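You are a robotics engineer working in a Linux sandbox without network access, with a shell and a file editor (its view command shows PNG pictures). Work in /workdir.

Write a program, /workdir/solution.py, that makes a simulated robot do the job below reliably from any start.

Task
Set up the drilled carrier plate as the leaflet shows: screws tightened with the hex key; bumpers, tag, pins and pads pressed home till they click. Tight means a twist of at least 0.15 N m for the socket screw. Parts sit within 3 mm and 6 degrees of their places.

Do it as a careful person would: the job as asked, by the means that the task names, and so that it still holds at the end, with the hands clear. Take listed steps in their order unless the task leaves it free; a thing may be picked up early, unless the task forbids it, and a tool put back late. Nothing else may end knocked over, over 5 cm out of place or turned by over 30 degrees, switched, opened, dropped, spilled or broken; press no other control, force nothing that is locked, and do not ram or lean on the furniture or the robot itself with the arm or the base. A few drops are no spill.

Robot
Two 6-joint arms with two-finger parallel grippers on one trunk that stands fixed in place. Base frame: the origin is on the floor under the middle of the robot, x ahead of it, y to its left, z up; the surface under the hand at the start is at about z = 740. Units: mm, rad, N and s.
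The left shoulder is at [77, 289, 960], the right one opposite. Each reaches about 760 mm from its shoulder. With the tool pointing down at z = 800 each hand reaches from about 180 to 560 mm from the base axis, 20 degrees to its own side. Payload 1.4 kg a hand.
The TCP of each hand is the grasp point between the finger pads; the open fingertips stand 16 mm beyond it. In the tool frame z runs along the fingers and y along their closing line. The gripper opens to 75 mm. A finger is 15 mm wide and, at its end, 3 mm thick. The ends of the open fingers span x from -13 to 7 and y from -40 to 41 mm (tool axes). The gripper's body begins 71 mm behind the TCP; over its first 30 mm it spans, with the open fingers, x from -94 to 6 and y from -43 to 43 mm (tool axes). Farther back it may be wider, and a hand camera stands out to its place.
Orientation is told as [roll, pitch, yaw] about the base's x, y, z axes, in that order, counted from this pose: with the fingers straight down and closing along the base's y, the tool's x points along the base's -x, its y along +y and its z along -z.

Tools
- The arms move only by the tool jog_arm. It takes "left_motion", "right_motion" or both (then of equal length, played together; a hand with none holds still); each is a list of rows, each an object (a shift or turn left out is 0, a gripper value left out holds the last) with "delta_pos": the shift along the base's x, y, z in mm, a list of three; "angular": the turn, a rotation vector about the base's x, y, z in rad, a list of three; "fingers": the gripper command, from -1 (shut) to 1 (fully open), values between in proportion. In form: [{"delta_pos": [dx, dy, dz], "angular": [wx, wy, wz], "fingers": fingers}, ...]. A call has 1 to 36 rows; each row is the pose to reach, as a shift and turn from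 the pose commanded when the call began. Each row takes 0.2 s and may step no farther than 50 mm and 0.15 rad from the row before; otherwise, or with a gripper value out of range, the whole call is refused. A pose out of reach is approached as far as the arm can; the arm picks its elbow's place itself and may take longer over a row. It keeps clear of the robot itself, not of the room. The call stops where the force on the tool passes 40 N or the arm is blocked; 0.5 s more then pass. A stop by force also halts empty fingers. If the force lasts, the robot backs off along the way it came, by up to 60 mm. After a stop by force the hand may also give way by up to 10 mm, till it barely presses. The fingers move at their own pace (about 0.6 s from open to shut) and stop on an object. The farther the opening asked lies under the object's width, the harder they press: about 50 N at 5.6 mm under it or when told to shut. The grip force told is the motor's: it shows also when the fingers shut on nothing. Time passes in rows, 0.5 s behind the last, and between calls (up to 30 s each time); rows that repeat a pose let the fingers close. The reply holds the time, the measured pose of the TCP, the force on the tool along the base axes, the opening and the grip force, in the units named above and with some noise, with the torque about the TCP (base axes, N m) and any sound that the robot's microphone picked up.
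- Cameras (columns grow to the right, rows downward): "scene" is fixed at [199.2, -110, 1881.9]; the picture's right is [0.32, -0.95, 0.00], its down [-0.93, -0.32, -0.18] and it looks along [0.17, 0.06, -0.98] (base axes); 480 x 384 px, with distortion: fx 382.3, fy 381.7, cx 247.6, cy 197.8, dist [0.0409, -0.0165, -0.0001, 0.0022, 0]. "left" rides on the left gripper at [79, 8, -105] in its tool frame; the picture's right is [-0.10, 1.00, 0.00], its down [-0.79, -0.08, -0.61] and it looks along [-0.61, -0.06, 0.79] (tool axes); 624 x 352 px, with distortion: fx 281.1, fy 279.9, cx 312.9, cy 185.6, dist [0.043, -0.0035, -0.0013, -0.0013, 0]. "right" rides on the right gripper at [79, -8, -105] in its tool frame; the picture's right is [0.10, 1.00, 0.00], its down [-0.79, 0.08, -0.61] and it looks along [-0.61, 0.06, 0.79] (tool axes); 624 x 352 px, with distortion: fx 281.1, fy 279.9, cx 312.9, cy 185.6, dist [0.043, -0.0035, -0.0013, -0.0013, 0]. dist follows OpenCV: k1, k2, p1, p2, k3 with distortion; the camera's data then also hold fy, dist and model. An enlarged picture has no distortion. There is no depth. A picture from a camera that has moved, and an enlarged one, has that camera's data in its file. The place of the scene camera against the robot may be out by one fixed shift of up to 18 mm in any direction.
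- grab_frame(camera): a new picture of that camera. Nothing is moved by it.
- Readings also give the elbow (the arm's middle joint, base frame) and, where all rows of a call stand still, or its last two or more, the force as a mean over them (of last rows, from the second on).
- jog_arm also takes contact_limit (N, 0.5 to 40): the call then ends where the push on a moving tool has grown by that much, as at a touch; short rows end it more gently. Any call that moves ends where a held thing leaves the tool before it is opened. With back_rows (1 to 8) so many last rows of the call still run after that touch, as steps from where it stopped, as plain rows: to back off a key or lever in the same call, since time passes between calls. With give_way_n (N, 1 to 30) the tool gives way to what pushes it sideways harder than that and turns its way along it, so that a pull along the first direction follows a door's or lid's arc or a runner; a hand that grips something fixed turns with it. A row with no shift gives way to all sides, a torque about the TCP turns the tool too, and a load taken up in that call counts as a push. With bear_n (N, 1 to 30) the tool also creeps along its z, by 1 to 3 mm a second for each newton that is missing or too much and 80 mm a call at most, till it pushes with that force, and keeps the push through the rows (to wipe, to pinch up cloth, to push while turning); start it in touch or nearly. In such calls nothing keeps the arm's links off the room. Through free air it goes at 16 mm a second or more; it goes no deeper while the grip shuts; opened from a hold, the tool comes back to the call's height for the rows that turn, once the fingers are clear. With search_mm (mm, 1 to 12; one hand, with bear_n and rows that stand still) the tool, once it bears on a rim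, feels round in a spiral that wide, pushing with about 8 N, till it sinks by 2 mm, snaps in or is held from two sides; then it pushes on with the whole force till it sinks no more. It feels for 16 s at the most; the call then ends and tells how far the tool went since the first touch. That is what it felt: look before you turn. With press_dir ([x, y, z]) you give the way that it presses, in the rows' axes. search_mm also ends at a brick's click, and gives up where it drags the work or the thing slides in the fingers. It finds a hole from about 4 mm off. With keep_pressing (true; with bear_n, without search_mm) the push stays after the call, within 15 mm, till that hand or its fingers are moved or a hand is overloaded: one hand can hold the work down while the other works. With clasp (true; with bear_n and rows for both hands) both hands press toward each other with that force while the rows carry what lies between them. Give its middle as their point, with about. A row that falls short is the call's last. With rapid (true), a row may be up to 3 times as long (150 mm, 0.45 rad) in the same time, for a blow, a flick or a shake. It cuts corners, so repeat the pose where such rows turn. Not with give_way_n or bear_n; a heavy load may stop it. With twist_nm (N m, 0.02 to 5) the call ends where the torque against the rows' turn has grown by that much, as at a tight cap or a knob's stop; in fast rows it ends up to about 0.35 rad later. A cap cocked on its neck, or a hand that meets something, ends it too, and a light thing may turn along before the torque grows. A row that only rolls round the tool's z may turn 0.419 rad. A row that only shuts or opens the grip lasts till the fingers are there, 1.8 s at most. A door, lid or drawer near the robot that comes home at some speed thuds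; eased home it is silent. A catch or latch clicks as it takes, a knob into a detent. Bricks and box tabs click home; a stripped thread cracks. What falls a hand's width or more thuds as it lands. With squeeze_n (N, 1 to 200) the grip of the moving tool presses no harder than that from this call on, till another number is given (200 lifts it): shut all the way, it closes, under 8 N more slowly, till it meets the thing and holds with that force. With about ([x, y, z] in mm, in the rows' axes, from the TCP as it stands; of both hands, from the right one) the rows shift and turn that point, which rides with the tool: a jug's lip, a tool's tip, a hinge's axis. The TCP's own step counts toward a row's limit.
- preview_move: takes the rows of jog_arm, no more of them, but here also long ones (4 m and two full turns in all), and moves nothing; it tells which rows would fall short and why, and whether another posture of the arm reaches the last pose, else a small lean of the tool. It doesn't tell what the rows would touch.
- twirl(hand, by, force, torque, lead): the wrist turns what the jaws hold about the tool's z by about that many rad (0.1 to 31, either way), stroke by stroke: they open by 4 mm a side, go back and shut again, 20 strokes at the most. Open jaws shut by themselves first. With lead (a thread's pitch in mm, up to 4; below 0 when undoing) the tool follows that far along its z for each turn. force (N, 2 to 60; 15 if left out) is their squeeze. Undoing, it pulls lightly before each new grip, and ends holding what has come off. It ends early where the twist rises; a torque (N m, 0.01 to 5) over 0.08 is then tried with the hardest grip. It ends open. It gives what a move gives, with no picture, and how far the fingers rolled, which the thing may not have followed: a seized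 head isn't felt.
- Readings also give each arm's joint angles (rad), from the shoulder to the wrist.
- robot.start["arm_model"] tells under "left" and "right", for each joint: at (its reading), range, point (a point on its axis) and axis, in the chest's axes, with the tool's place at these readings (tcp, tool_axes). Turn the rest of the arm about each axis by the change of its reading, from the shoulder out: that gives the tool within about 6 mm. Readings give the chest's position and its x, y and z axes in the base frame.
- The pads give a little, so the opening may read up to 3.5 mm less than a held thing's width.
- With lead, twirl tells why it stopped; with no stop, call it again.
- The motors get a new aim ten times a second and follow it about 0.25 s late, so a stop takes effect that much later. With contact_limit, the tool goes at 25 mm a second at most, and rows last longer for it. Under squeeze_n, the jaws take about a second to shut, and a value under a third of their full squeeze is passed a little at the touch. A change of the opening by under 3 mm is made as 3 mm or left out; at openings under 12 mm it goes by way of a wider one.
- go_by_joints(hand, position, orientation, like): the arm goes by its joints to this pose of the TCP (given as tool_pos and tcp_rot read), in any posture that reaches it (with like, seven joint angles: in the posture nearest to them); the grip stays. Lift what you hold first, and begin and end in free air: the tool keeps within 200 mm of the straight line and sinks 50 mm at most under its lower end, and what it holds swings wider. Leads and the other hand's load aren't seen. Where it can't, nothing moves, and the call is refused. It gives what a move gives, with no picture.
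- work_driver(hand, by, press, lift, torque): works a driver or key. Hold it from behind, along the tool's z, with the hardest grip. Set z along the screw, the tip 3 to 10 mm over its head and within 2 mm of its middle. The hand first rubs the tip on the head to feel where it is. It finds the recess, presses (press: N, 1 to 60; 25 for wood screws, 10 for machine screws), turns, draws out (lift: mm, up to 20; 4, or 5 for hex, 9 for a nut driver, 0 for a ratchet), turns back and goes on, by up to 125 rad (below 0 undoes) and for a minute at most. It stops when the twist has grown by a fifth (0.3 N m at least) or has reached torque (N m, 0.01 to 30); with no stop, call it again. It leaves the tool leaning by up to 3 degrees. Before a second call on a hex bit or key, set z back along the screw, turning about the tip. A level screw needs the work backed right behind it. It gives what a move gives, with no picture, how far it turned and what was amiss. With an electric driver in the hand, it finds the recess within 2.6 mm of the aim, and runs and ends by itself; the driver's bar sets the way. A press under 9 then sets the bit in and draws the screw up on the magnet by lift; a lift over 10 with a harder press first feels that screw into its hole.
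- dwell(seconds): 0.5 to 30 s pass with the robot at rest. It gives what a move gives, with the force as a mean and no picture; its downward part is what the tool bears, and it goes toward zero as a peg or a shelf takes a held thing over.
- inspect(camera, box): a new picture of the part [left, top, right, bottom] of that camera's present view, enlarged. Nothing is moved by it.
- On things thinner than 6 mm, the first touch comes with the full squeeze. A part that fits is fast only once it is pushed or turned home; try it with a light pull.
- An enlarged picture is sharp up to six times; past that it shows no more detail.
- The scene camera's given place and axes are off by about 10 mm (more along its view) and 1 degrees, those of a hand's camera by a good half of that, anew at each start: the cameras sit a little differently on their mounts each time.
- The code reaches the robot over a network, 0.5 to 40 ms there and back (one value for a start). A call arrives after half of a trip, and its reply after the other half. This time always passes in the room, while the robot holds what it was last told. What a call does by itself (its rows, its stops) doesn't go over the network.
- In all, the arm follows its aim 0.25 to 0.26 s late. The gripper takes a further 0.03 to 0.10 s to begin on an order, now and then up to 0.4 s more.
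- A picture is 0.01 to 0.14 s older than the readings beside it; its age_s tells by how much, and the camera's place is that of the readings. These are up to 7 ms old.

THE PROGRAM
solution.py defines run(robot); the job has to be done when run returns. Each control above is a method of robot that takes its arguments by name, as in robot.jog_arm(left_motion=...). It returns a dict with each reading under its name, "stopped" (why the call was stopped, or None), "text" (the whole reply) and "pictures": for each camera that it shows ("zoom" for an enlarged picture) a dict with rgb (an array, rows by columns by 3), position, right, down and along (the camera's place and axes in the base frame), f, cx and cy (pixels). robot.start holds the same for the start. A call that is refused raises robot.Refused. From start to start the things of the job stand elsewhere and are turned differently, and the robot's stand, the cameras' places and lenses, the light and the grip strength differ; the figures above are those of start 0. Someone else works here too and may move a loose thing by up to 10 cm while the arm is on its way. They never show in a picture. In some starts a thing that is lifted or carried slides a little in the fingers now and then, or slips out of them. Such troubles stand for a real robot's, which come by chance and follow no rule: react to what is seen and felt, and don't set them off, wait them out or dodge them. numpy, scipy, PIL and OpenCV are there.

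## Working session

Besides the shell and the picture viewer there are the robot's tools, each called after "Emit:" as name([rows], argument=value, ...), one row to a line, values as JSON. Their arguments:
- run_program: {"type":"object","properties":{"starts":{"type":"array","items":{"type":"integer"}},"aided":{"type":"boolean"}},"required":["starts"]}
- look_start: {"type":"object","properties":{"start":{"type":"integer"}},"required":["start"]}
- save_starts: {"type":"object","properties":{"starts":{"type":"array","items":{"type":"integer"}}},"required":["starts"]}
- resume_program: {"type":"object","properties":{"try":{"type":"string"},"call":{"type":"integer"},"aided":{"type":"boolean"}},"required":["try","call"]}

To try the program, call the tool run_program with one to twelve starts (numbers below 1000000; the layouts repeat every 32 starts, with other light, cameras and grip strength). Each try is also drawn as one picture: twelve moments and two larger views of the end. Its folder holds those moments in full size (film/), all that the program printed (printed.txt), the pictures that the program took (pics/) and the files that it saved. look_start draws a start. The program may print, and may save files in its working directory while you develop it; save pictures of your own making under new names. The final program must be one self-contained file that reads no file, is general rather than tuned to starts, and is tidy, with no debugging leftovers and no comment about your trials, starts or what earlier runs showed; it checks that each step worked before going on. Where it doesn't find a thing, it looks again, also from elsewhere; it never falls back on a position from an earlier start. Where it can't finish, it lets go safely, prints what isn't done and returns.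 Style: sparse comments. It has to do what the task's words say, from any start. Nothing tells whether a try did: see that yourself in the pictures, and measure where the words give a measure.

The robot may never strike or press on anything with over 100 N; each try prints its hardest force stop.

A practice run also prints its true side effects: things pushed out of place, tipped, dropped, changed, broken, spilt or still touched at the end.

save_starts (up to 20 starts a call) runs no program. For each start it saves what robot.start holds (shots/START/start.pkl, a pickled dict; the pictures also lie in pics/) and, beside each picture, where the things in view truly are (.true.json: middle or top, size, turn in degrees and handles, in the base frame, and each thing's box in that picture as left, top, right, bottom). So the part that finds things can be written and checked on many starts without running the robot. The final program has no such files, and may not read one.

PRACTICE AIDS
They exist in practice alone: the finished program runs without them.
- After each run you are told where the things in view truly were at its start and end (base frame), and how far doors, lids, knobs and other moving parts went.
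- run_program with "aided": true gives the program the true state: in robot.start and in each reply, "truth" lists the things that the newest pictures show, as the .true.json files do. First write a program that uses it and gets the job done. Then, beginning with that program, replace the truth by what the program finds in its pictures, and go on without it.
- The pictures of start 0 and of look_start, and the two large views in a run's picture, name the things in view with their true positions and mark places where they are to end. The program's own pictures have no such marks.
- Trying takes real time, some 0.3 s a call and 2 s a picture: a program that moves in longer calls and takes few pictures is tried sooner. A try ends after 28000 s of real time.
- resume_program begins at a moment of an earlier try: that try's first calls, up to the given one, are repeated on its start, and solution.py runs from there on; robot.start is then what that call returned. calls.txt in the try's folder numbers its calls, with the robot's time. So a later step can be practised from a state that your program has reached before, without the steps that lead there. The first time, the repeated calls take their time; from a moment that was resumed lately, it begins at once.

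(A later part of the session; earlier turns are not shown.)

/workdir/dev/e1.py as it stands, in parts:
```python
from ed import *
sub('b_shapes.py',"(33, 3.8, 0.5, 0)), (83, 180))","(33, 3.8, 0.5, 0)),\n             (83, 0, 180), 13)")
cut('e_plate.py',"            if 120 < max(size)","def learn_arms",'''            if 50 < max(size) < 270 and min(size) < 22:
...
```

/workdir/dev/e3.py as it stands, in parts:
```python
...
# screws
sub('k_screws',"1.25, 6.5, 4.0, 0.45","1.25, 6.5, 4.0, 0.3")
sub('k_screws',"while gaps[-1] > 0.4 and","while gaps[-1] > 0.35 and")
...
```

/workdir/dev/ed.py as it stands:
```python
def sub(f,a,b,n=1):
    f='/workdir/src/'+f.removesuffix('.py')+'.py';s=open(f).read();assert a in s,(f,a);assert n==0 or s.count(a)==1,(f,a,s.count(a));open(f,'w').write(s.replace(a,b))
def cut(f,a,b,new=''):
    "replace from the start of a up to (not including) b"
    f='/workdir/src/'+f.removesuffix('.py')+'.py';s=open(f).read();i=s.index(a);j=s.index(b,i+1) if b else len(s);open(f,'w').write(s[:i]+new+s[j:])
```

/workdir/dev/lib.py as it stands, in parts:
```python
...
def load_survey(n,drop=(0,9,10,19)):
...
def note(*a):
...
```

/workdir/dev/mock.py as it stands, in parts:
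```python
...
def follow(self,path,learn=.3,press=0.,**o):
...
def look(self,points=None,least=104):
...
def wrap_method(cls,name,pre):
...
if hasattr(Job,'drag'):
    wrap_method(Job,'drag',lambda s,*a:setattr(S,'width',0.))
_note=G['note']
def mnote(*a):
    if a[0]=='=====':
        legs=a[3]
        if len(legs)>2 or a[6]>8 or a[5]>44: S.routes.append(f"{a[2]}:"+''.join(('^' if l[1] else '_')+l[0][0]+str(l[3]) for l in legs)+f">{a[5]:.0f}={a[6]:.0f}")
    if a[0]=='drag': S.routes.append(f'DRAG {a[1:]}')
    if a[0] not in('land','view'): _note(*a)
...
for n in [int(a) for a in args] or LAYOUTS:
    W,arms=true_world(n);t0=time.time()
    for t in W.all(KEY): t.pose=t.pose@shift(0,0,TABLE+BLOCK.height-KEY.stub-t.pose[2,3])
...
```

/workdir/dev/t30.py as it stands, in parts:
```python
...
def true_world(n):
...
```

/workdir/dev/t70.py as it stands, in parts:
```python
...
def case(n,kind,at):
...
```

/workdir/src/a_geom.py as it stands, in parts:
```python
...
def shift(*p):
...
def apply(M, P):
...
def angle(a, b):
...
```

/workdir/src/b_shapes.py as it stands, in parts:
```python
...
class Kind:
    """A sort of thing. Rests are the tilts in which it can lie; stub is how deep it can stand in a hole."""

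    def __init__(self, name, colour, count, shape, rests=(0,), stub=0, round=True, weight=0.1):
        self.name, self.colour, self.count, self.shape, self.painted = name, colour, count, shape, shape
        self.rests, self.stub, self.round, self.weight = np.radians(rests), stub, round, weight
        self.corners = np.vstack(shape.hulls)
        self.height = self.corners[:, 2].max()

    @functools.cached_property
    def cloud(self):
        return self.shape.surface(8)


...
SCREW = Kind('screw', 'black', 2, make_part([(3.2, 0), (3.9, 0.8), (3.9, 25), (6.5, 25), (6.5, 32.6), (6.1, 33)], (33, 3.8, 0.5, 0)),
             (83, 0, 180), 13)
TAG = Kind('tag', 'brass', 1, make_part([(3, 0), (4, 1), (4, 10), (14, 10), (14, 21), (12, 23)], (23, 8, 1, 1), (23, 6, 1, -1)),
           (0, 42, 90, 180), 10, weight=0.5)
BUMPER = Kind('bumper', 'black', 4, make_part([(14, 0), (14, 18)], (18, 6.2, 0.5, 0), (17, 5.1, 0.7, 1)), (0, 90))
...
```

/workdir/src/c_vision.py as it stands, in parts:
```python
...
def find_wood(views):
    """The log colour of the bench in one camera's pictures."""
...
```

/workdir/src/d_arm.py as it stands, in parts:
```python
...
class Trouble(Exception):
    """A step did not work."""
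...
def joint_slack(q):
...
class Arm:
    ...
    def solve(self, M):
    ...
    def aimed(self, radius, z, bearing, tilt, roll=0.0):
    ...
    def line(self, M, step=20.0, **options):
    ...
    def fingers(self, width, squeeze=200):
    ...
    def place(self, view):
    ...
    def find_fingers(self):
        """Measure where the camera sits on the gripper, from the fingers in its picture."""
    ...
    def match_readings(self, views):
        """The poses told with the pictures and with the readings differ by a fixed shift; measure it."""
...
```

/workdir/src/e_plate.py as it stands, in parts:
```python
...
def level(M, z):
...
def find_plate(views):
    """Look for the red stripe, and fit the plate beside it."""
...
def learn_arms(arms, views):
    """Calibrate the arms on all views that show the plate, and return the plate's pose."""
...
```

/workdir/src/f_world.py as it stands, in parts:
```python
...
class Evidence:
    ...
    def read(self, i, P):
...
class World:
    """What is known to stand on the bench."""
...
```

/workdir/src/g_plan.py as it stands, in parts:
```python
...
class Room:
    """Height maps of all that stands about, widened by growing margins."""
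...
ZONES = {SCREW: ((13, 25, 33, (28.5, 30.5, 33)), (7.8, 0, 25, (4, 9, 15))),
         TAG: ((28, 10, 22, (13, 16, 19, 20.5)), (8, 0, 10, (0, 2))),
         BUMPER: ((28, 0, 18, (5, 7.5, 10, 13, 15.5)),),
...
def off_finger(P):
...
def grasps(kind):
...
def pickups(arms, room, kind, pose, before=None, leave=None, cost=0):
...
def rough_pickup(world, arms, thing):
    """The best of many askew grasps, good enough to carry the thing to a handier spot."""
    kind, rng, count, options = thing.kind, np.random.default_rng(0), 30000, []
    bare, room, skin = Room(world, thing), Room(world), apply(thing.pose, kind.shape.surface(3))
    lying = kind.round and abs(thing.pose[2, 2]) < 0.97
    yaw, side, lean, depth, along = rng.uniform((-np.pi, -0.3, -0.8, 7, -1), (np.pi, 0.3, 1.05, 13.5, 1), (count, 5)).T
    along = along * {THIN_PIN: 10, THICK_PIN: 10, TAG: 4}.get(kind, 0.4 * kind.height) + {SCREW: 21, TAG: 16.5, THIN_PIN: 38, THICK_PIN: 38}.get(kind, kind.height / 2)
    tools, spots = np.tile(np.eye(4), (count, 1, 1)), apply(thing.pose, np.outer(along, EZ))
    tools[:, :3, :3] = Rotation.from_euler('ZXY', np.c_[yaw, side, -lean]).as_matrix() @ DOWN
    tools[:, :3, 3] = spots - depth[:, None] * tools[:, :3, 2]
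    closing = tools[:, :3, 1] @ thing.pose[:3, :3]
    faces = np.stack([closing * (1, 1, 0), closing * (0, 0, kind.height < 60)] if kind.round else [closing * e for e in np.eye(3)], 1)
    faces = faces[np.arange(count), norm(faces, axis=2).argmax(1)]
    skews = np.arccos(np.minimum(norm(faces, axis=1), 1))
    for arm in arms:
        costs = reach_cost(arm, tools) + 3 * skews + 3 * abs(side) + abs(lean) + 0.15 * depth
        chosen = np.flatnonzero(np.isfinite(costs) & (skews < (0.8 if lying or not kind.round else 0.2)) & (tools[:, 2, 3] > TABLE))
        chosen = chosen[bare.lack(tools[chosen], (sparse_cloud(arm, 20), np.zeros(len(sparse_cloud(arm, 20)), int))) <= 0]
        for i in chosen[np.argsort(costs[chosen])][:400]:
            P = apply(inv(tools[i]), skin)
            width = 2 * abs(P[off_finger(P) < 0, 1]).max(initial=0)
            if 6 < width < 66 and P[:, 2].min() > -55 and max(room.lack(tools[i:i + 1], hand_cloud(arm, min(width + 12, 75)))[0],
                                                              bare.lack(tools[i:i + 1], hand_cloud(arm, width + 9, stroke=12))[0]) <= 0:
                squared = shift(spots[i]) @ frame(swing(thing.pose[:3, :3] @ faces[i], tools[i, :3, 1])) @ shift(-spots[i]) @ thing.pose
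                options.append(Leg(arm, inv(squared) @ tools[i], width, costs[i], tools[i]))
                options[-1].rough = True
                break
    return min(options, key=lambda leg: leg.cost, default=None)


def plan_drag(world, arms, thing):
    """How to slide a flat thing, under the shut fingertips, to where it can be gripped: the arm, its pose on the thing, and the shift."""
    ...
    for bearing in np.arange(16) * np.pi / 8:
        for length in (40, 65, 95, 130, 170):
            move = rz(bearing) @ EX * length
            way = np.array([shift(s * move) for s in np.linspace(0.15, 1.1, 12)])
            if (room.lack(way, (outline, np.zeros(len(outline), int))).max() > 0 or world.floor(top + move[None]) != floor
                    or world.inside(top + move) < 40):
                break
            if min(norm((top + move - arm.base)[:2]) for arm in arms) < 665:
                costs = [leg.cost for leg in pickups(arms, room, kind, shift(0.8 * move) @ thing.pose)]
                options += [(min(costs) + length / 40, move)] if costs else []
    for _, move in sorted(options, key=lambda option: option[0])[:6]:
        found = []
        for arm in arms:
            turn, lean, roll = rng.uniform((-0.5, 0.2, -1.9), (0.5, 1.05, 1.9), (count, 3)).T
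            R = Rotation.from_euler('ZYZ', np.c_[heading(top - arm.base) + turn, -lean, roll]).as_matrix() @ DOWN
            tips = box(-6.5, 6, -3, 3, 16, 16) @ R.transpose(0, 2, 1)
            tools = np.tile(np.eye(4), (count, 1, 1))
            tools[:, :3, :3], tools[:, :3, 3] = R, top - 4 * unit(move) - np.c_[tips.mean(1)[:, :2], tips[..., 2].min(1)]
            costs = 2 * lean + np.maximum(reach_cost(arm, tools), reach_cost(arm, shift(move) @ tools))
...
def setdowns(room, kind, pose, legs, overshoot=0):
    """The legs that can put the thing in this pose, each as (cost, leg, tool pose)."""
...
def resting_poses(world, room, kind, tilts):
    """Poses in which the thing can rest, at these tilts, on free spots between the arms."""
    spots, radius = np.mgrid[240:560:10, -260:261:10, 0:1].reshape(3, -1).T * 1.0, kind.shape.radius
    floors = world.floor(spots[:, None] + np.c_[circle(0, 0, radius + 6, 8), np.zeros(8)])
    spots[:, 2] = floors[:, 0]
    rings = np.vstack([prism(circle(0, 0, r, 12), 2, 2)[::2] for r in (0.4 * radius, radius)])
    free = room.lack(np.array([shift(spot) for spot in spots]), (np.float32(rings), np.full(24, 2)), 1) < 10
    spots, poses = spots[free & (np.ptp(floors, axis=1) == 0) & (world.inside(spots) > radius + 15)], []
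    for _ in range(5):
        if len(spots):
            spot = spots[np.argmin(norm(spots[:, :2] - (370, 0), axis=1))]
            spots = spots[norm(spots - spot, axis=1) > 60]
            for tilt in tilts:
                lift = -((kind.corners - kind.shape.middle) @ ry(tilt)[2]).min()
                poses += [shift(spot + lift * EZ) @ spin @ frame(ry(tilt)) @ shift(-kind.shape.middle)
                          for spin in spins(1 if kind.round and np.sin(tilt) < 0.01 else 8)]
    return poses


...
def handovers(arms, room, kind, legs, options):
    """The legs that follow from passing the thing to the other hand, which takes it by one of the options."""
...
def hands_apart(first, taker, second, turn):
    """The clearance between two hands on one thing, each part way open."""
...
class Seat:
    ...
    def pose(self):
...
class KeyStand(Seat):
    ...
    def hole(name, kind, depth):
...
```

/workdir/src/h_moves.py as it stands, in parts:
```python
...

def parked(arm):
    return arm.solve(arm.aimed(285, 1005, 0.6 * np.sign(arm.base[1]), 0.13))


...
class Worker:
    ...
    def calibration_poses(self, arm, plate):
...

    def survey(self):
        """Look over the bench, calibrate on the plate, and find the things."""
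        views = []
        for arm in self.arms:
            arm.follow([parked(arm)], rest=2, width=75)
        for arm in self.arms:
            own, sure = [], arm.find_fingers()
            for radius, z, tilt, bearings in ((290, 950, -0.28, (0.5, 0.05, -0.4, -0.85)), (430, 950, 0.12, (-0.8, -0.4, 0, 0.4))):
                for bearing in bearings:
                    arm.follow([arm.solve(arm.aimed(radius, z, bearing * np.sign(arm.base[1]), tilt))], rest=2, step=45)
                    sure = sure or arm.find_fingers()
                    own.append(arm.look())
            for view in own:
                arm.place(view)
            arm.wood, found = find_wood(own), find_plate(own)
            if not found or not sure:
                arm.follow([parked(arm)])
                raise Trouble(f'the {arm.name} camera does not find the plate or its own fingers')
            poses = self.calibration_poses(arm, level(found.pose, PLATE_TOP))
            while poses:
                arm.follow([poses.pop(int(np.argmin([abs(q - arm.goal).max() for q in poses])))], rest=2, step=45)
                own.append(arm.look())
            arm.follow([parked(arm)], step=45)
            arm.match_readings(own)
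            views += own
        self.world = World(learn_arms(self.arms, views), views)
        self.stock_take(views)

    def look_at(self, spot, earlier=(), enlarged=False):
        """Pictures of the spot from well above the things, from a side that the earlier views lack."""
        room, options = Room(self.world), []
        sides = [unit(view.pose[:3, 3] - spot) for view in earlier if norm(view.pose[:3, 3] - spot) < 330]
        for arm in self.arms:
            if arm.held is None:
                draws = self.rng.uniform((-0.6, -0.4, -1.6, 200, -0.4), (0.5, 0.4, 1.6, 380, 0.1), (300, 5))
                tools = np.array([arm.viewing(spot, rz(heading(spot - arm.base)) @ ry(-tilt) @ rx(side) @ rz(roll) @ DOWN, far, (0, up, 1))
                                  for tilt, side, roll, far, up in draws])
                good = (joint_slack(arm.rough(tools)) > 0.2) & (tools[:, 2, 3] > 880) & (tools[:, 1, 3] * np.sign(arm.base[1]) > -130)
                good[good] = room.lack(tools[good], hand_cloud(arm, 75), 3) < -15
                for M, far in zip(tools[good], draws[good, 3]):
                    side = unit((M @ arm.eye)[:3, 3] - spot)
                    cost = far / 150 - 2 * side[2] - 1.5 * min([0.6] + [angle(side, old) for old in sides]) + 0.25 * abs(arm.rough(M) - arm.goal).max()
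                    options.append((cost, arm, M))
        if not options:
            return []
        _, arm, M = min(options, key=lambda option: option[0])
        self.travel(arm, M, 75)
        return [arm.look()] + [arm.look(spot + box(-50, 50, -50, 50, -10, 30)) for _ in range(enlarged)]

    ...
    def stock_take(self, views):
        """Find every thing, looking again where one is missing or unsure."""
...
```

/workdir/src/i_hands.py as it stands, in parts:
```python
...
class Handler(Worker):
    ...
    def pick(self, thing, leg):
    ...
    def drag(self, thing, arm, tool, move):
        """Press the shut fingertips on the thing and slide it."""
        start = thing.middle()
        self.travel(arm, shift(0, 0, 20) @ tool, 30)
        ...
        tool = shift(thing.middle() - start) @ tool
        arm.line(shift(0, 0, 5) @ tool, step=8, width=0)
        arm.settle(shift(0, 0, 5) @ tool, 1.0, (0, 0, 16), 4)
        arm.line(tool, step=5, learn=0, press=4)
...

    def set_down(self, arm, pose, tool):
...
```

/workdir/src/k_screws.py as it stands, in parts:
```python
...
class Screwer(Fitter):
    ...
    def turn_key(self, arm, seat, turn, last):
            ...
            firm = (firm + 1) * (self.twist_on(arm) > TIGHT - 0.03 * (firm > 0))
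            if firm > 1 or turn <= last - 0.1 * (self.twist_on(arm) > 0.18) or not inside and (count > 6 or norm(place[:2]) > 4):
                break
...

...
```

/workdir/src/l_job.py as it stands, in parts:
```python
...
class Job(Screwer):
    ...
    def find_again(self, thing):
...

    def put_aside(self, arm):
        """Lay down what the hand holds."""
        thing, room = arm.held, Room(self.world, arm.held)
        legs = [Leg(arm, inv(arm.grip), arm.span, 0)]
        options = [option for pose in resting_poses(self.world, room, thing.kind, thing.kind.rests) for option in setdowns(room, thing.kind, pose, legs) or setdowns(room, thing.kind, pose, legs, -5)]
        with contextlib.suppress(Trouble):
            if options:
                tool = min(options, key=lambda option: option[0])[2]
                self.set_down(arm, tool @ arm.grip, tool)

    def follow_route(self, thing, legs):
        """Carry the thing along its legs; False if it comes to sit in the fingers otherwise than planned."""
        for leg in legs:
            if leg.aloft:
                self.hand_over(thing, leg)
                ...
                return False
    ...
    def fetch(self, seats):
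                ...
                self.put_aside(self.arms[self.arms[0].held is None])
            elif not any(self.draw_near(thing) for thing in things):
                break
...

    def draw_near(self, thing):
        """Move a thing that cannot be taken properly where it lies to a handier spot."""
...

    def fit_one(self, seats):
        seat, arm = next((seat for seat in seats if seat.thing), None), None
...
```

View /workdir/v/a.png

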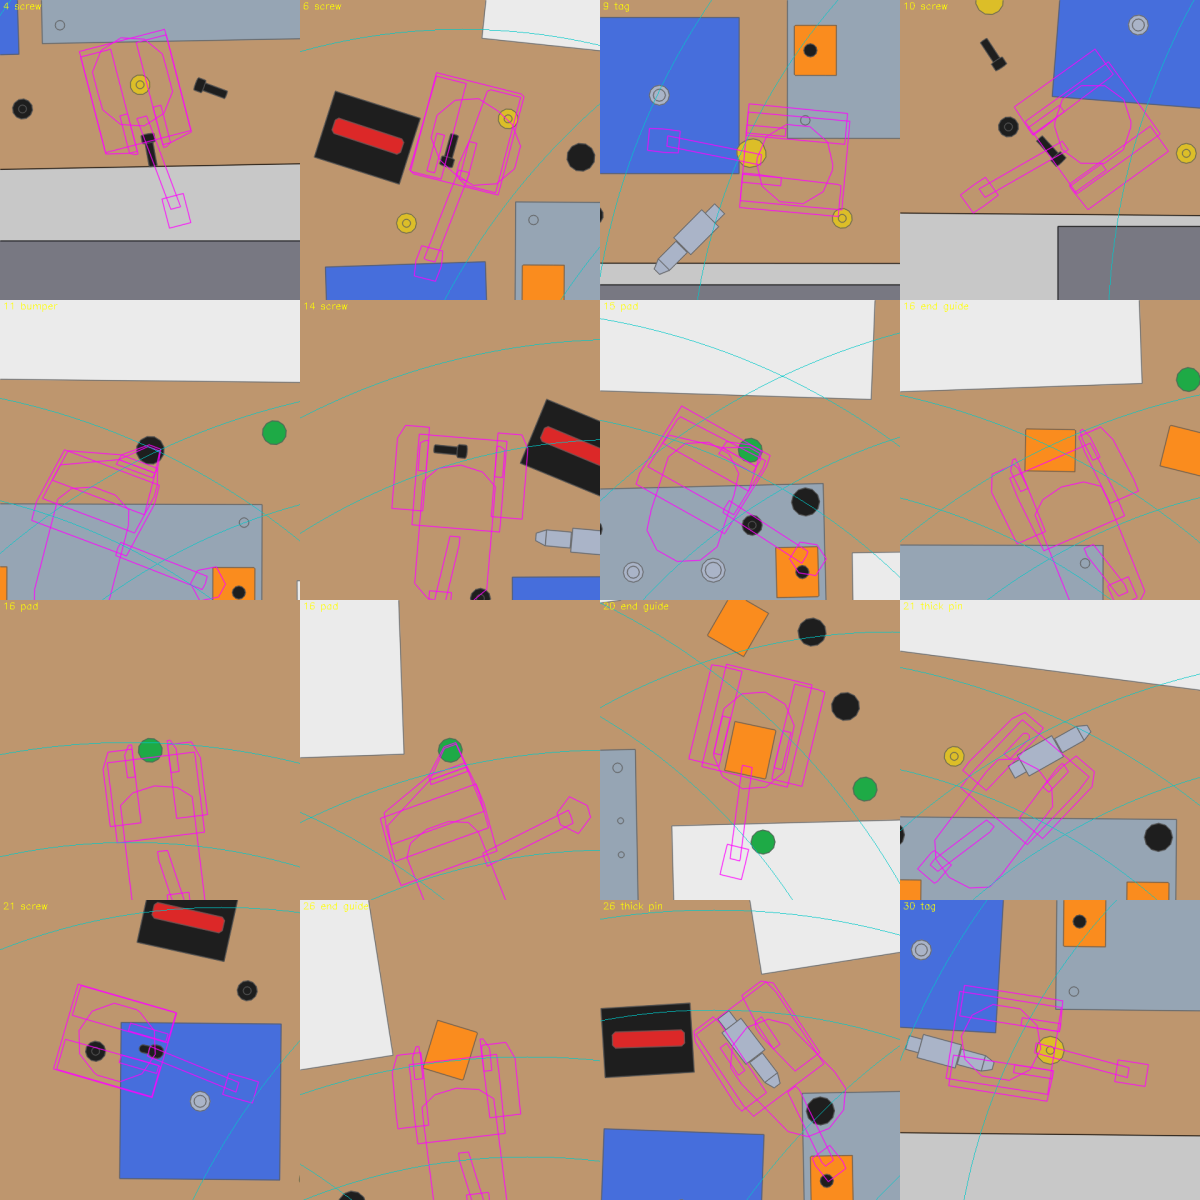

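```bash
cd /workdir/dev; export OMP_NUM_THREADS=1 OPENBLAS_NUM_THREADS=1; cat > t73.py <<'E'
from t70 import *
W,arms,t,seats=case(30,TAG,(321,203));room=Room(W,t);kind=TAG
def L(g): return round(np.degrees(np.arctan2(-g[2,0],-g[2,2])))
def H(l): return round(float(apply(l.grasp,(0,0,10))[2]),1)
print([(L(l.grasp),H(l),l.width) for l in grasps(TAG)])
legs=pickups(arms,room,kind,t.pose);print([(l.arm.name[0],L(l.grasp),H(l),l.width) for l in legs])
for l in legs:
    if l.arm.name=='left':
        print((L(l.grasp),H(l),l.width),[(L(o.grasp),H(o),o.width,k,round(a,1)) for o in grasps(TAG) for k in (0,1,2,3,4) for a in [float(hands_apart(l,arms[1],o,k))] if a>3][:14])
E
python t73.py
```

```text
[(-180, 13.0, 28), (-165, 13.0, 28), (-150, 13.0, 28), (-135, 13.0, 28), (-120, 13.0, 28), (-105, 13.0, 28), (-90, 13.0, 28), (-75, 13.0, 28), (-60, 13.0, 28), (-45, 13.0, 28), (-30, 13.0, 28), (-15, 13.0, 28), (0, 13.0, 28), (15, 13.0, 28), (30, 13.0, 28), (45, 13.0, 28), (60, 13.0, 28), (75, 13.0, 28), (90, 13.0, 28), (105, 13.0, 28), (120, 13.0, 28), (135, 13.0, 28), (150, 13.0, 28), (165, 13.0, 28), (38, 13.0, 28), (50, 13.0, 28), (55, 13.0, 28), (-180, 16.0, 28), (-165, 16.0, 28), (-150, 16.0, 28), (-135, 16.0, 28), (-120, 16.0, 28), (-105, 16.0, 28), (-90, 16.0, 28), (-75, 16.0, 28), (-60, 16.0, 28), (-45, 16.0, 28), (-30, 16.0, 28), (-15, 16.0, 28), (0, 16.0, 28), (15, 16.0, 28), (30, 16.0, 28), (45, 16.0, 28), (60, 16.0, 28), (75, 16.0, 28), (90, 16.0, 28), (105, 16.0, 28), (120, 16.0, 28), (135, 16.0, 28), (150, 16.0, 28), (165, 16.0, 28), (38, 16.0, 28), (50, 16.0, 28), (55, 16.0, 28), (-180, 19.0, 28), (-165, 19.0, 28), (-150, 19.0, 28), (-135, 19.0, 28), (-120, 19.0, 28), (-105, 19.0, 28), (-90, 19.0, 28), (-75, 19.0, 28), (-60, 19.0, 28), (-45, 19.0, 28), (-30, 19.0,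 28), (-15, 19.0, 28), (0, 19.0, 28), (15, 19.0, 28), (30, 19.0, 28), (45, 19.0, 28), (60, 19.0, 28), (75, 19.0, 28), (90, 19.0, 28), (105, 19.0, 28), (120, 19.0, 28), (135, 19.0, 28), (150, 19.0, 28), (165, 19.0, 28), (38, 19.0, 28), (50, 19.0, 28), (55, 19.0, 28), (-180, 20.5, 28), (-165, 20.5, 28), (-150, 20.5, 28), (-135, 20.5, 28), (-120, 20.5, 28), (-105, 20.5, 28), (-90, 20.5, 28), (-75, 20.5, 28), (-60, 20.5, 28), (-45, 20.5, 28), (-30, 20.5, 28), (-15, 20.5, 28), (0, 20.5, 28), (15, 20.5, 28), (30, 20.5, 28), (45, 20.5, 28), (60, 20.5, 28), (75, 20.5, 28), (90, 20.5, 28), (105, 20.5, 28), (120, 20.5, 28), (135, 20.5, 28), (150, 20.5, 28), (165, 20.5, 28), (38, 20.5, 28), (50, 20.5, 28), (55, 20.5, 28), (-180, 0.0, 8), (-165, 0.0, 8), (-105, 0.0, 8), (-90, 0.0, 8), (165, 0.0, 8), (-180, 2.0, 8)]
[('l', -180, 13.0, 28), ('l', -165, 13.0, 28), ('l', 165, 13.0, 28), ('l', -180, 0.0, 8), ('l', -165, 0.0, 8), ('l', 165, 0.0, 8), ('l', -180, 2.0, 8), ('r', 165, 13.0, 28), ('r', 165, 0.0, 8)]
(-180, 13.0, 28) [(0, 13.0, 28, 2, 5.6), (15, 13.0, 28, 2, 5.6), (30, 13.0, 28, 2, 5.4), (45, 13.0, 28, 2, 5.5), (60, 13.0, 28, 2, 3.4), (38, 13.0, 28, 2, 5.2), (50, 13.0, 28, 2, 5.1), (55, 13.0, 28, 2, 4.3), (-15, 16.0, 28, 2, 5.4), (0, 16.0, 28, 2, 5.6), (15, 16.0, 28, 2, 5.7), (30, 16.0, 28, 2, 5.7), (45, 16.0, 28, 2, 6.7), (60, 16.0, 28, 2, 5.3)]
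(-165, 13.0, 28) [(-15, 13.0, 28, 2, 5.4), (0, 13.0, 28, 2, 5.6), (15, 13.0, 28, 2, 6.2), (30, 13.0, 28, 2, 6.5), (45, 13.0, 28, 2, 6.2), (60, 13.0, 28, 2, 5.2), (38, 13.0, 28, 2, 6.2), (50, 13.0, 28, 2, 6.2), (55, 13.0, 28, 2, 5.8), (-30, 16.0, 28, 2, 4.3), (-15, 16.0, 28, 2, 5.7), (0, 16.0, 28, 2, 5.7), (15, 16.0, 28, 2, 7.1), (30, 16.0, 28, 2, 7.7)]
(165, 13.0, 28) [(15, 13.0, 28, 2, 5.4), (30, 13.0, 28, 2, 5.2), (45, 13.0, 28, 2, 4.0), (38, 13.0, 28, 2, 4.4), (50, 13.0, 28, 2, 3.5), (0, 16.0, 28, 2, 5.4), (15, 16.0, 28, 2, 5.7), (30, 16.0, 28, 2, 5.4), (45, 16.0, 28, 2, 5.2), (60, 16.0, 28, 2, 3.2), (38, 16.0, 28, 2, 5.2), (50, 16.0, 28, 2, 4.9), (55, 16.0, 28, 2, 4.3), (-15, 19.0, 28, 2, 5.1)]
(-180, 0.0, 8) [(-60, 13.0, 28, 2, 3.5), (-45, 13.0, 28, 2, 5.0), (-30, 13.0, 28, 2, 5.9), (-15, 13.0, 28, 2, 5.4), (0, 13.0, 28, 2, 6.4), (15, 13.0, 28, 2, 5.5), (30, 13.0, 28, 2, 5.6), (45, 13.0, 28, 2, 7.1), (60, 13.0, 28, 2, 5.6), (75, 13.0, 28, 2, 5.5), (90, 13.0, 28, 2, 6.4), (105, 13.0, 28, 2, 3.7), (38, 13.0, 28, 2, 6.2), (50, 13.0, 28, 2, 6.4)]
(-165, 0.0, 8) [(-60, 13.0, 28, 2, 4.9), (-45, 13.0, 28, 2, 5.9), (-30, 13.0, 28, 2, 5.9), (-15, 13.0, 28, 2, 6.2), (0, 13.0, 28, 2, 6.2), (15, 13.0, 28, 2, 6.2), (30, 13.0, 28, 2, 6.2), (45, 13.0, 28, 2, 6.2), (60, 13.0, 28, 2, 6.2), (75, 13.0, 28, 2, 6.2), (90, 13.0, 28, 2, 6.2), (105, 13.0, 28, 2, 6.0), (38, 13.0, 28, 2, 6.2), (50, 13.0, 28, 2, 6.2)]
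(165, 0.0, 8) [(-30, 13.0, 28, 2, 4.5), (-15, 13.0, 28, 2, 3.8), (0, 13.0, 28, 2, 4.9), (15, 13.0, 28, 2, 4.3), (30, 13.0, 28, 2, 5.6), (45, 13.0, 28, 2, 5.4), (60, 13.0, 28, 2, 5.6), (75, 13.0, 28, 2, 4.3), (90, 13.0, 28, 2, 3.9), (38, 13.0, 28, 2, 5.4), (50, 13.0, 28, 2, 5.4), (55, 13.0, 28, 2, 5.5), (-60, 16.0, 28, 2, 3.5), (-45, 16.0, 28, 2, 5.6)]
(-180, 2.0, 8) [(-45, 13.0, 28, 2, 3.7), (-30, 13.0, 28, 2, 5.6), (-15, 13.0, 28, 2, 4.1), (0, 13.0, 28, 2, 5.1), (15, 13.0, 28, 2, 4.3), (30, 13.0, 28, 2, 5.6), (45, 13.0, 28, 2, 5.7), (60, 13.0, 28, 2, 5.6), (75, 13.0, 28, 2, 4.3), (90, 13.0, 28, 2, 5.1), (38, 13.0, 28, 2, 5.6), (50, 13.0, 28, 2, 5.6), (55, 13.0, 28, 2, 5.6), (-60, 16.0, 28, 2, 4.2)]
```

```bash
cd /workdir/dev; export OMP_NUM_THREADS=1 OPENBLAS_NUM_THREADS=1; cat > t73.py <<'E'
from t70 import *
W,arms,t,seats=case(30,TAG,(321,203));room=Room(W,t);kind=TAG
def L(g): return round(np.degrees(np.arctan2(-g[2,0],-g[2,2])))
def H(l): return round(float(apply(l.grasp,(0,0,10))[2]),1)
def D(l): return f"{l.arm.name[0]}{L(l.grasp)}/{H(l)}/{l.width}"
legs=pickups(arms,room,kind,t.pose)
opts={a:[Leg(a,o.grasp,o.width,o.cost) for o in grasps(kind)] for a in arms}
print('seat',{a.name:[D(l) for _,l,_ in setdowns(room,kind,seats[0].pose,opts[a],2.5)] for a in arms})
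h=handovers(arms,room,kind,legs,opts);print([(D(l.before),D(l),round(float(l.cost),1)) for l in h])
h2=handovers(arms,room,kind,h,opts);print([(D(l.before),D(l),round(float(l.cost),1)) for l in h2 if abs(L(l.grasp))<56])
E
python t73.py
```

```text
seat {'left': ['l0/20.5/28'], 'right': ['r0/20.5/28']}
[('l-165/0.0/8', 'r-60/13.0/28', 7.7), ('l-165/0.0/8', 'r-45/13.0/28', 7.3), ('l-165/0.0/8', 'r-30/13.0/28', 7.7), ('l-165/13.0/28', 'r-15/13.0/28', 7.5), ('l165/13.0/28', 'r30/13.0/28', 7.0), ('l165/13.0/28', 'r45/13.0/28', 6.9), ('l-165/13.0/28', 'r60/13.0/28', 6.9), ('l-165/0.0/8', 'r75/13.0/28', 6.6), ('l-180/0.0/8', 'r90/13.0/28', 6.5), ('l-180/0.0/8', 'r105/13.0/28', 6.9), ('l165/13.0/28', 'r38/13.0/28', 6.9), ('l-180/13.0/28', 'r50/13.0/28', 7.0), ('l165/0.0/8', 'r55/13.0/28', 7.1), ('l-165/0.0/8', 'r-75/16.0/28', 7.8), ('l-165/0.0/8', 'r-60/16.0/28', 7.1), ('l-165/0.0/8', 'r-45/16.0/28', 7.2), ('l-165/13.0/28', 'r-30/16.0/28', 7.4), ('l-165/13.0/28', 'r-15/16.0/28', 7.5), ('l165/13.0/28', 'r30/16.0/28', 7.0), ('l165/13.0/28', 'r45/16.0/28', 6.6), ('l-165/13.0/28', 'r60/16.0/28', 6.7), ('l-180/0.0/8', 'r75/16.0/28', 6.2), ('l-180/2.0/8', 'r90/16.0/28', 6.1), ('l-180/0.0/8', 'r105/16.0/28', 6.1), ('l-165/0.0/8', 'r120/16.0/28', 7.9), ('l165/13.0/28', 'r38/16.0/28', 6.8), ('l165/13.0/28', 'r50/16.0/28', 6.6), ('l165/13.0/28', 'r55/16.0/28', 6.8), ('l-165/0.0/8', 'r-75/19.0/28', 7.5), ('l-165/0.0/8', 'r-60/19.0/28', 7.1), ('l-180/2.0/8', 'r-45/19.0/28', 7.1), ('l-165/13.0/28', 'r-30/19.0/28', 7.4), ('l-165/13.0/28', 'r-15/19.0/28', 7.9), ('l-180/13.0/28', 'r30/19.0/28', 7.2), ('l165/13.0/28', 'r45/19.0/28', 6.4), ('l-180/13.0/28', 'r60/19.0/28', 6.6), ('l-180/2.0/8', 'r75/19.0/28', 6.3), ('l-180/2.0/8', 'r90/19.0/28', 6.4), ('l-180/2.0/8', 'r105/19.0/28', 6.1), ('l-180/0.0/8',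 'r120/19.0/28', 7.0), ('l-180/13.0/28', 'r38/19.0/28', 6.7), ('l-180/13.0/28', 'r50/19.0/28', 6.5), ('l-180/13.0/28', 'r55/19.0/28', 6.6), ('l-165/0.0/8', 'r-75/20.5/28', 7.3), ('l-165/0.0/8', 'r-60/20.5/28', 7.3), ('l-165/0.0/8', 'r-45/20.5/28', 7.0), ('l-165/0.0/8', 'r-30/20.5/28', 7.4), ('l-165/0.0/8', 'r-15/20.5/28', 7.9), ('l-180/13.0/28', 'r30/20.5/28', 7.1), ('l165/13.0/28', 'r45/20.5/28', 6.2), ('l-180/13.0/28', 'r60/20.5/28', 6.6), ('l-165/13.0/28', 'r75/20.5/28', 6.5), ('l165/0.0/8', 'r90/20.5/28', 6.3), ('l-180/2.0/8', 'r105/20.5/28', 6.1), ('l-180/0.0/8', 'r120/20.5/28', 6.8), ('l-180/13.0/28', 'r38/20.5/28', 6.7), ('l165/13.0/28', 'r50/20.5/28', 6.4), ('l165/13.0/28', 'r55/20.5/28', 6.7), ('r165/0.0/8', 'l-30/13.0/28', 9.9), ('r165/0.0/8', 'l-15/13.0/28', 10.8), ('r165/13.0/28', 'l45/13.0/28', 9.4), ('r165/0.0/8', 'l60/13.0/28', 8.6), ('r165/0.0/8', 'l75/13.0/28', 8.7), ('r165/0.0/8', 'l90/13.0/28', 9.0), ('r165/13.0/28', 'l38/13.0/28', 9.3), ('r165/13.0/28', 'l50/13.0/28', 8.8), ('r165/0.0/8', 'l55/13.0/28', 8.8), ('r165/0.0/8', 'l-45/16.0/28', 9.5), ('r165/0.0/8', 'l-30/16.0/28', 9.6), ('r165/0.0/8', 'l-15/16.0/28', 10.3), ('r165/13.0/28', 'l45/16.0/28', 9.0), ('r165/13.0/28', 'l60/16.0/28', 8.6), ('r165/0.0/8', 'l75/16.0/28', 8.3), ('r165/0.0/8', 'l90/16.0/28', 8.2), ('r165/0.0/8', 'l105/16.0/28', 8.7), ('r165/13.0/28', 'l38/16.0/28', 9.0), ('r165/13.0/28', 'l50/16.0/28', 8.4), ('r165/13.0/28', 'l55/16.0/28', 8.4), ('r165/0.0/8', 'l-60/19.0/28', 9.4), ('r165/0.0/8', 'l-45/19.0/28', 9.3), ('r165/0.0/8', 'l-30/19.0/28', 9.3), ('r165/0.0/8', 'l-15/19.0/28', 10.0), ('r165/0.0/8', 'l30/19.0/28', 9.4), ('r165/13.0/28', 'l45/19.0/28', 8.8), ('r165/13.0/28', 'l60/19.0/28', 8.2), ('r165/0.0/8', 'l75/19.0/28', 8.5), ('r165/0.0/8', 'l90/19.0/28', 8.2), ('r165/0.0/8',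 'l105/19.0/28', 8.3), ('r165/13.0/28', 'l38/19.0/28', 9.1), ('r165/13.0/28', 'l50/19.0/28', 8.4), ('r165/13.0/28', 'l55/19.0/28', 8.3), ('r165/0.0/8', 'l-60/20.5/28', 9.4), ('r165/0.0/8', 'l-45/20.5/28', 9.1), ('r165/0.0/8', 'l-30/20.5/28', 9.2), ('r165/0.0/8', 'l-15/20.5/28', 9.9), ('r165/0.0/8', 'l30/20.5/28', 9.2), ('r165/13.0/28', 'l45/20.5/28', 8.7), ('r165/0.0/8', 'l60/20.5/28', 8.4), ('r165/0.0/8', 'l75/20.5/28', 8.3), ('r165/0.0/8', 'l90/20.5/28', 8.1), ('r165/0.0/8', 'l105/20.5/28', 8.4), ('r165/0.0/8', 'l120/20.5/28', 9.4), ('r165/13.0/28', 'l38/20.5/28', 9.0), ('r165/13.0/28', 'l50/20.5/28', 8.3), ('r165/13.0/28', 'l55/20.5/28', 8.4)]
[]
```

```bash
cd /workdir/dev; export OMP_NUM_THREADS=1 OPENBLAS_NUM_THREADS=1; python - <<'E'
from ed import *
sub('g_plan','(13, 16, 19, 20.5))','(13, 16, 20.5, 22.8))')
sub('g_plan','''            width = 2 * abs(P[off_finger(P) < 0, 1]).max(initial=0)
''','''            across = np.r_[P[off_finger(P) < 0, 1], 0]
            width, tools[i] = np.ptp(across), tools[i] @ shift(0, (across.max() + across.min()) / 2, 0)
''')
cut('l_job','    def draw_near','    def fit_one','''    def draw_near(self, thing, rather_slide):
        """Move a thing that cannot be taken properly where it lies to a handier spot."""
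        leg, slide = rough_pickup(self.world, self.arms, thing), None
        if thing.kind.height < 20 and thing.pose[2, 2] > 0.97 and (not leg or rather_slide and leg.cost > 3.5):
            slide = plan_drag(self.world, self.arms, thing)
        if slide:
            self.drag(thing, *slide)
        elif leg:
            note('=====', 'rough', thing.kind.name, [(leg.arm.name, False, round(leg.width), round(np.degrees(angle(leg.take[:3, 2], -EZ))))], 'lean', 0, 99 + leg.cost, 't', self.link.reply['t'])
            self.pick(thing, leg)
            self.put_aside(leg.arm)
        if leg or slide:
            self.find_again(thing)
        return bool(leg or slide)

''')
sub('l_job','''        for _ in range(5):
            things =''','''        for attempt in range(6):
            things =''')
sub('l_job','self.draw_near(thing) for','self.draw_near(thing, attempt % 2 == 0) for')
sub('l_job','''resting_poses(self.world, room, thing.kind, thing.kind.rests) for option in setdowns(room, thing.kind, pose, legs) or setdowns(room, thing.kind, pose, legs, -5)]''','''resting_poses(self.world, room, thing.kind, thing.kind.lies)
                   for option in setdowns(room, thing.kind, pose, legs) or setdowns(room, thing.kind, pose, legs, -5)]''')
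sub('b_shapes','''        self.corners = np.vstack(shape.hulls)
''','''        self.lies, self.corners = np.radians(lies or rests), np.vstack(shape.hulls)
''')
sub('b_shapes','round=True, weight=0.1):','round=True, weight=0.1, lies=()):')
sub('b_shapes','''"""A sort of thing. Rests are the tilts in which it can lie; stub is how deep it can stand in a hole."""''','''"""A sort of thing. It may be found at the tilts in rests and laid down at those in lies; stub is how deep it can stand in a hole."""''')
sub('b_shapes','(83, 0, 180), 13)','(83, 0, 180), 13, lies=(83, 180))')
sub('b_shapes','(0, 42, 90, 180), 10, weight=0.5)','(0, 42, 90, 180), 10, weight=0.5, lies=(0, 42, 180))')
s=open('mock.py').read()
s=s.replace("""    wrap_method(Job,'drag',lambda s,*a:setattr(S,'width',0.))
""","""    wrap_method(Job,'drag',lambda s,*a:setattr(S,'width',0.))
""").replace("S.routes.append(f'DRAG {a[1:]}')","S.routes.append(f'DRAG {a[1]} {a[3].round()}')")
s=s.replace("W,arms=true_world(n);t0=time.time()","W,arms=true_world(n);t0=time.time();W.ghosts=[]\n    for t in W.all(SCREW): t.pose=shift(0,0,max(0,TABLE-apply(t.pose,SCREW.corners)[:,2].min()))@t.pose")
open('mock.py','w').write(s)
E
(python mock.py -c 4 9 10 11 14 > /tmp/a.txt 2>&1 & python mock.py -c 30 15 16 21 26 > /tmp/b.txt 2>&1; wait); cat /tmp/a.txt /tmp/b.txt | cut -c1-260
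```

```text
--- 4 [458.   5.]
The plate is set up.
    sim 1000s calls 492 pics 243 cpu 96s screw:_r2>0=101
    COLL ('set_down<put_aside<draw_near<fetch<fit_one<run', 'plate', 'hand') -5.8
    COLL ('move_key<turn_key<tighten<use_key<tighten_screws<run', 'limit', '') -1
--- 9 [404.  50.]
The plate is set up.
    sim 1002s calls 479 pics 234 cpu 90s screw:_l38>45=6 tag:_l2>0=102
--- 10 [392.  94.]
The plate is set up.
    sim 1038s calls 501 pics 248 cpu 102s screw:_l3>0=101
    COLL ('set_down<put_aside<draw_near<fetch<fit_one<run', 'plate', 'hand') -4.2
--- 11 [551.  47.]
The plate is set up.
    sim 1146s calls 546 pics 260 cpu 96s end guide:_r50_r30>30=9 screw:_l7^r81>30=8 screw:_l7^r89>50=13 hex key:>45=3 DRAG bumper [-25.  60.   0.] bumper:_l40>0=103 pad:_r50_l30>30=9
    COLL ('stroke<run_down<tighten_screws<run', 'screw', 'hand') -0.7
    COLL ('drag<draw_near<fetch<fit_one<run', 'bumper', 'hand') -3.4
--- 14 [491.  51.]
The plate is set up.
    sim 1006s calls 483 pics 236 cpu 86s screw:_l38>45=6 screw:_l32^r45^l64>30=16 bumper:_r45>45=4 pad:_r45>45=5
--- 30 [448.  45.]
The plate is set up.
    sim 1046s calls 500 pics 245 cpu 88s thick pin:_r45>45=7
--- 15 [494. 109.]
The plate is set up.
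    sim 1083s calls 524 pics 250 cpu 101s screw:_l22^r42>50=13 pad:_r45>45=5 DRAG pad [ 0. 65.  0.]
--- 16 [506.  99.]
The plate is set up.
    sim 1142s calls 534 pics 256 cpu 87s DRAG end guide [-36. -88.   0.] screw:_l38>45=5 screw:_l7^r72>55=14 hex key:>45=3 pad:_r54>0=102 pad:_l45>45=4 DRAG pad [-65.   0.   0.] pad:_r45>45=5
    COLL ('drag<draw_near<fetch<fit_one<run', 'end guide', 'hand') -5.4
    COLL ('drag<draw_near<fetch<fit_one<run', 'pad', 'hand') -4.3
--- 21 [508.  41.]
The plate is set up.
    sim 1068s calls 508 pics 243 cpu 72s thick pin:_l44>0=103
--- 26 [491.  59.]
The plate is set up.
    sim 1048s calls 504 pics 246 cpu 85s DRAG end guide [-95.   0.   0.] screw:_l38>45=6 thick pin:_l33>0=101
    COLL ('drag<draw_near<fetch<fit_one<run', 'end guide', 'hand') -6.5
```

```bash
cd /workdir/dev; export OMP_NUM_THREADS=1 OPENBLAS_NUM_THREADS=1; python - <<'E'
from ed import *
cut('l_job','    def put_aside','    def follow_route','''    def put_aside(self, arm):
        """Lay down what the hand holds."""
        thing, room = arm.held, Room(self.world, arm.held)
        legs, poses = [Leg(arm, inv(arm.grip), arm.span, 0)], resting_poses(self.world, room, thing.kind, thing.kind.lies)
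        for overshoot in (0, -2, -5, -12):
            options = [option for pose in poses for option in setdowns(room, thing.kind, pose, legs, overshoot)]
            if options:
                tool = min(options, key=lambda option: option[0] + 0.03 * option[2][2, 3])[2]
                with contextlib.suppress(Trouble):
                    self.set_down(arm, shift(0, 0, -overshoot) @ tool @ arm.grip, tool)
                    thing.pose = shift(0, 0, overshoot) @ thing.pose
                return

''')
sub('g_plan','''            spot = spots[np.argmin(norm(spots[:, :2] - (370, 0), axis=1))]''','''            spot = spots[np.argmin(norm(spots[:, :2] - (370, 0), axis=1) + 4 * spots[:, 2] * (kind.stub > 0))]''')
sub('g_plan','''                costs = [leg.cost for leg in pickups(arms, room, kind, shift(0.8 * move) @ thing.pose)]
                options += [(min(costs) + length / 40, move)] if costs else []
''','''                costs = [min([np.inf] + [leg.cost for leg in pickups(arms, room, kind, shift(s * move) @ thing.pose)]) for s in (0.75, 1)]
                options += [(max(costs) + length / 40, move)] * bool(np.isfinite(max(costs)))
''')
sub('i_hands','''        arm.line(shift(0, 0, 5) @ tool, step=8, width=0)
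''','''        arm.fingers(0)
        arm.line(shift(0, 0, 5) @ tool, step=8)
''')
sub('k_screws','turn <= last - 0.1 * (self','turn <= last - 0.04 * (self')
cut('h_moves','    def survey','    def look_at','''    def sweep(self, arm):
        """Pictures from all over the arm's side, till the plate and the arm's own fingers are found; returns them and the plate's pose."""
        views, sure = [], arm.find_fingers()
        for rings in SWEEPS:
            for radius, z, tilt, bearings in rings:
                for bearing in bearings:
                    arm.follow([arm.solve(arm.aimed(radius, z, bearing * np.sign(arm.base[1]), tilt))], rest=2, step=45)
                    sure = sure or arm.find_fingers()
                    views.append(arm.look())
            for view in views:
                arm.place(view)
            arm.wood, found = find_wood(views), find_plate(views)
            if found and sure:
                return views, level(found.pose, PLATE_TOP)
        arm.follow([parked(arm)])
        raise Trouble(f'the {arm.name} camera does not find the plate or its own fingers')

    def survey(self):
        """Look over the bench, calibrate on the plate, and find the things."""
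        views = []
        for arm in self.arms:
            arm.follow([parked(arm)], rest=2, width=75)
        for arm in self.arms:
            own, plate = self.sweep(arm)
            poses = self.calibration_poses(arm, plate)
            while poses:
                arm.follow([poses.pop(int(np.argmin([abs(q - arm.goal).max() for q in poses])))], rest=2, step=45)
                own.append(arm.look())
            arm.follow([parked(arm)], step=45)
            arm.match_readings(own)
            views += own
        self.world = World(learn_arms(self.arms, views), views)
        self.stock_take(views)

''')
sub('h_moves','''def parked(arm):
    return''','''# Rings of viewpoints round an arm's base: radius, height, outward tilt and bearings.
SWEEPS = (((290, 950, -0.28, (0.5, 0.05, -0.4, -0.85)), (430, 950, 0.12, (-0.8, -0.4, 0, 0.4))),
          ((340, 1000, -0.2, (0, -0.3, -0.6, -0.9)), (400, 1000, -0.05, (-0.75, -0.5, -0.25))),
          ((360, 920, -0.1, (-0.3, -0.55, -0.8)), (310, 930, 0.1, (-0.7, -0.4, -0.1))))


def parked(arm):
    return''')
E
cat > /tmp/t.py <<'E'
import sys;sys.path.insert(0,'/workdir/dev')
from lib import *
arms,v,d=load_survey(0)
for rings in SWEEPS:
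    print([round(float(joint_slack(a.solve(a.aimed(r,z,b*np.sign(a.base[1]),t)))),2) for a in arms[:1] for r,z,t,bs in rings for b in bs])
E
python /tmp/t.py; (python mock.py -c 4 11 > /tmp/a.txt 2>&1 & python mock.py -f 0.03 10 16 9 > /tmp/b.txt 2>&1; wait); cat /tmp/a.txt /tmp/b.txt | cut -c1-200
```

```text
[-0.04, -0.04, -0.04, -0.04, 0.13, 0.13, 0.13, 0.13]
[-0.3, -0.3, -0.3, -0.3, -0.46, -0.46, -0.46]
[0.13, 0.13, 0.13, 0.43, 0.43, 0.43]
--- 4 [458.   5.]
The plate is set up.
    sim 1008s calls 500 pics 245 cpu 93s screw:_r2>0=101
    COLL ('set_down<put_aside<draw_near<fetch<fit_one<run', 'bench', 'hand') -0.8
--- 11 [551.  47.]
The plate is set up.
    sim 1108s calls 533 pics 253 cpu 82s end guide:_r50_r30>30=9 screw:_l7^r81>30=8 screw:_l7^r89>50=13 hex key:>45=3 DRAG bumper [  0. 170.   0.] pad:_r50_l30>30=9
    COLL ('stroke<run_down<tighten_screws<run', 'screw', 'hand') -0.7
--- 10 [392.  94.]
   *nofit seen_height<confirm<fit_one<run
   *nofit fit_from<fit_held<sight<touch_down<tighten<use_key<tighten_screws<run
   *nofit align<sight<approach<enter<fit_one<run
   *nofit examine<take_hold<pick<follow_route<fetch<fit_one<run
the thick pin is not where it was
The plate is set up.
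    sim 1058s calls 514 pics 256 cpu 42s screw:_l3>0=101 screw:_r17^l65>0=9
--- 16 [506.  99.]
   *nofit examine<drag<draw_near<fetch<fit_one<run
the end guide is not where it was
   *nofit screw_height<run_down<tighten_screws<run
the left screw is not seen in its hole
   *nofit seen_height<confirm<fit_one<run
   *stop touch_down<enter<fit_one<run
force
   *slip thin pin travel<approach<enter<fit_one<run
the held thing left the tool
The plate is set up.
    sim 1266s calls 580 pics 281 cpu 59s DRAG end guide [-36. -88.   0.] screw:_l38>45=5 screw:_l7^r72>55=14 hex key:>45=3 pad:_r54>0=102 pad:_l45>45=4 DRAG pad [-65.   0.   0.] pad:_r45>45=5
--- 9 [404.  50.]
   *nofit align<sight<approach<enter<fit_one<run
   *slip screw travel<hand_over<follow_route<fetch<fit_one<run
the held thing left the tool
   *stop take_hold<pick<draw_near<fetch<fit_one<run
force
   *nofit fit_from<fit_held<check_grip<hand_over<follow_route<fetch<fit_one<run
   *nofit fit_from<fit_held<sight<approach<enter<fit_one<run
The plate is set up.
    sim 1073s calls 499 pics 247 cpu 56s screw:_l38>45=5 tag:_l2>0=102 tag:_l2>0=102
```

```bash
cd /workdir/dev; export OMP_NUM_THREADS=1 OPENBLAS_NUM_THREADS=1; python - <<'E'
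from ed import *
sub('h_moves','''          ((340, 1000, -0.2, (0, -0.3, -0.6, -0.9)), (400, 1000, -0.05, (-0.75, -0.5, -0.25))),
          ((360, 920, -0.1, (-0.3, -0.55, -0.8)), (310, 930, 0.1, (-0.7, -0.4, -0.1))))''','''          ((300, 935, -0.15, (0, -0.3, -0.6, -0.9)), (370, 990, 0.2, (-0.75, -0.5, -0.25))),
          ((360, 925, -0.05, (-0.3, -0.55, -0.8)), (310, 930, 0.1, (-0.7, -0.4, -0.1))))''')
E
python /tmp/t.py
free -m | head -2; du -sh /workdir/runs; df -h /workdir | tail -1
```

```text
[-0.04, -0.04, -0.04, -0.04, 0.13, 0.13, 0.13, 0.13]
[0.14, 0.14, 0.14, 0.14, 0.25, 0.25, 0.25]
[0.18, 0.18, 0.18, 0.43, 0.43, 0.43]
               total        used        free      shared  buff/cache   available
Mem:            3984         415        2769          13        1037        3569
2.4G	/workdir/runs
/dev/vda        252G  9.3G   72G  12% /
```

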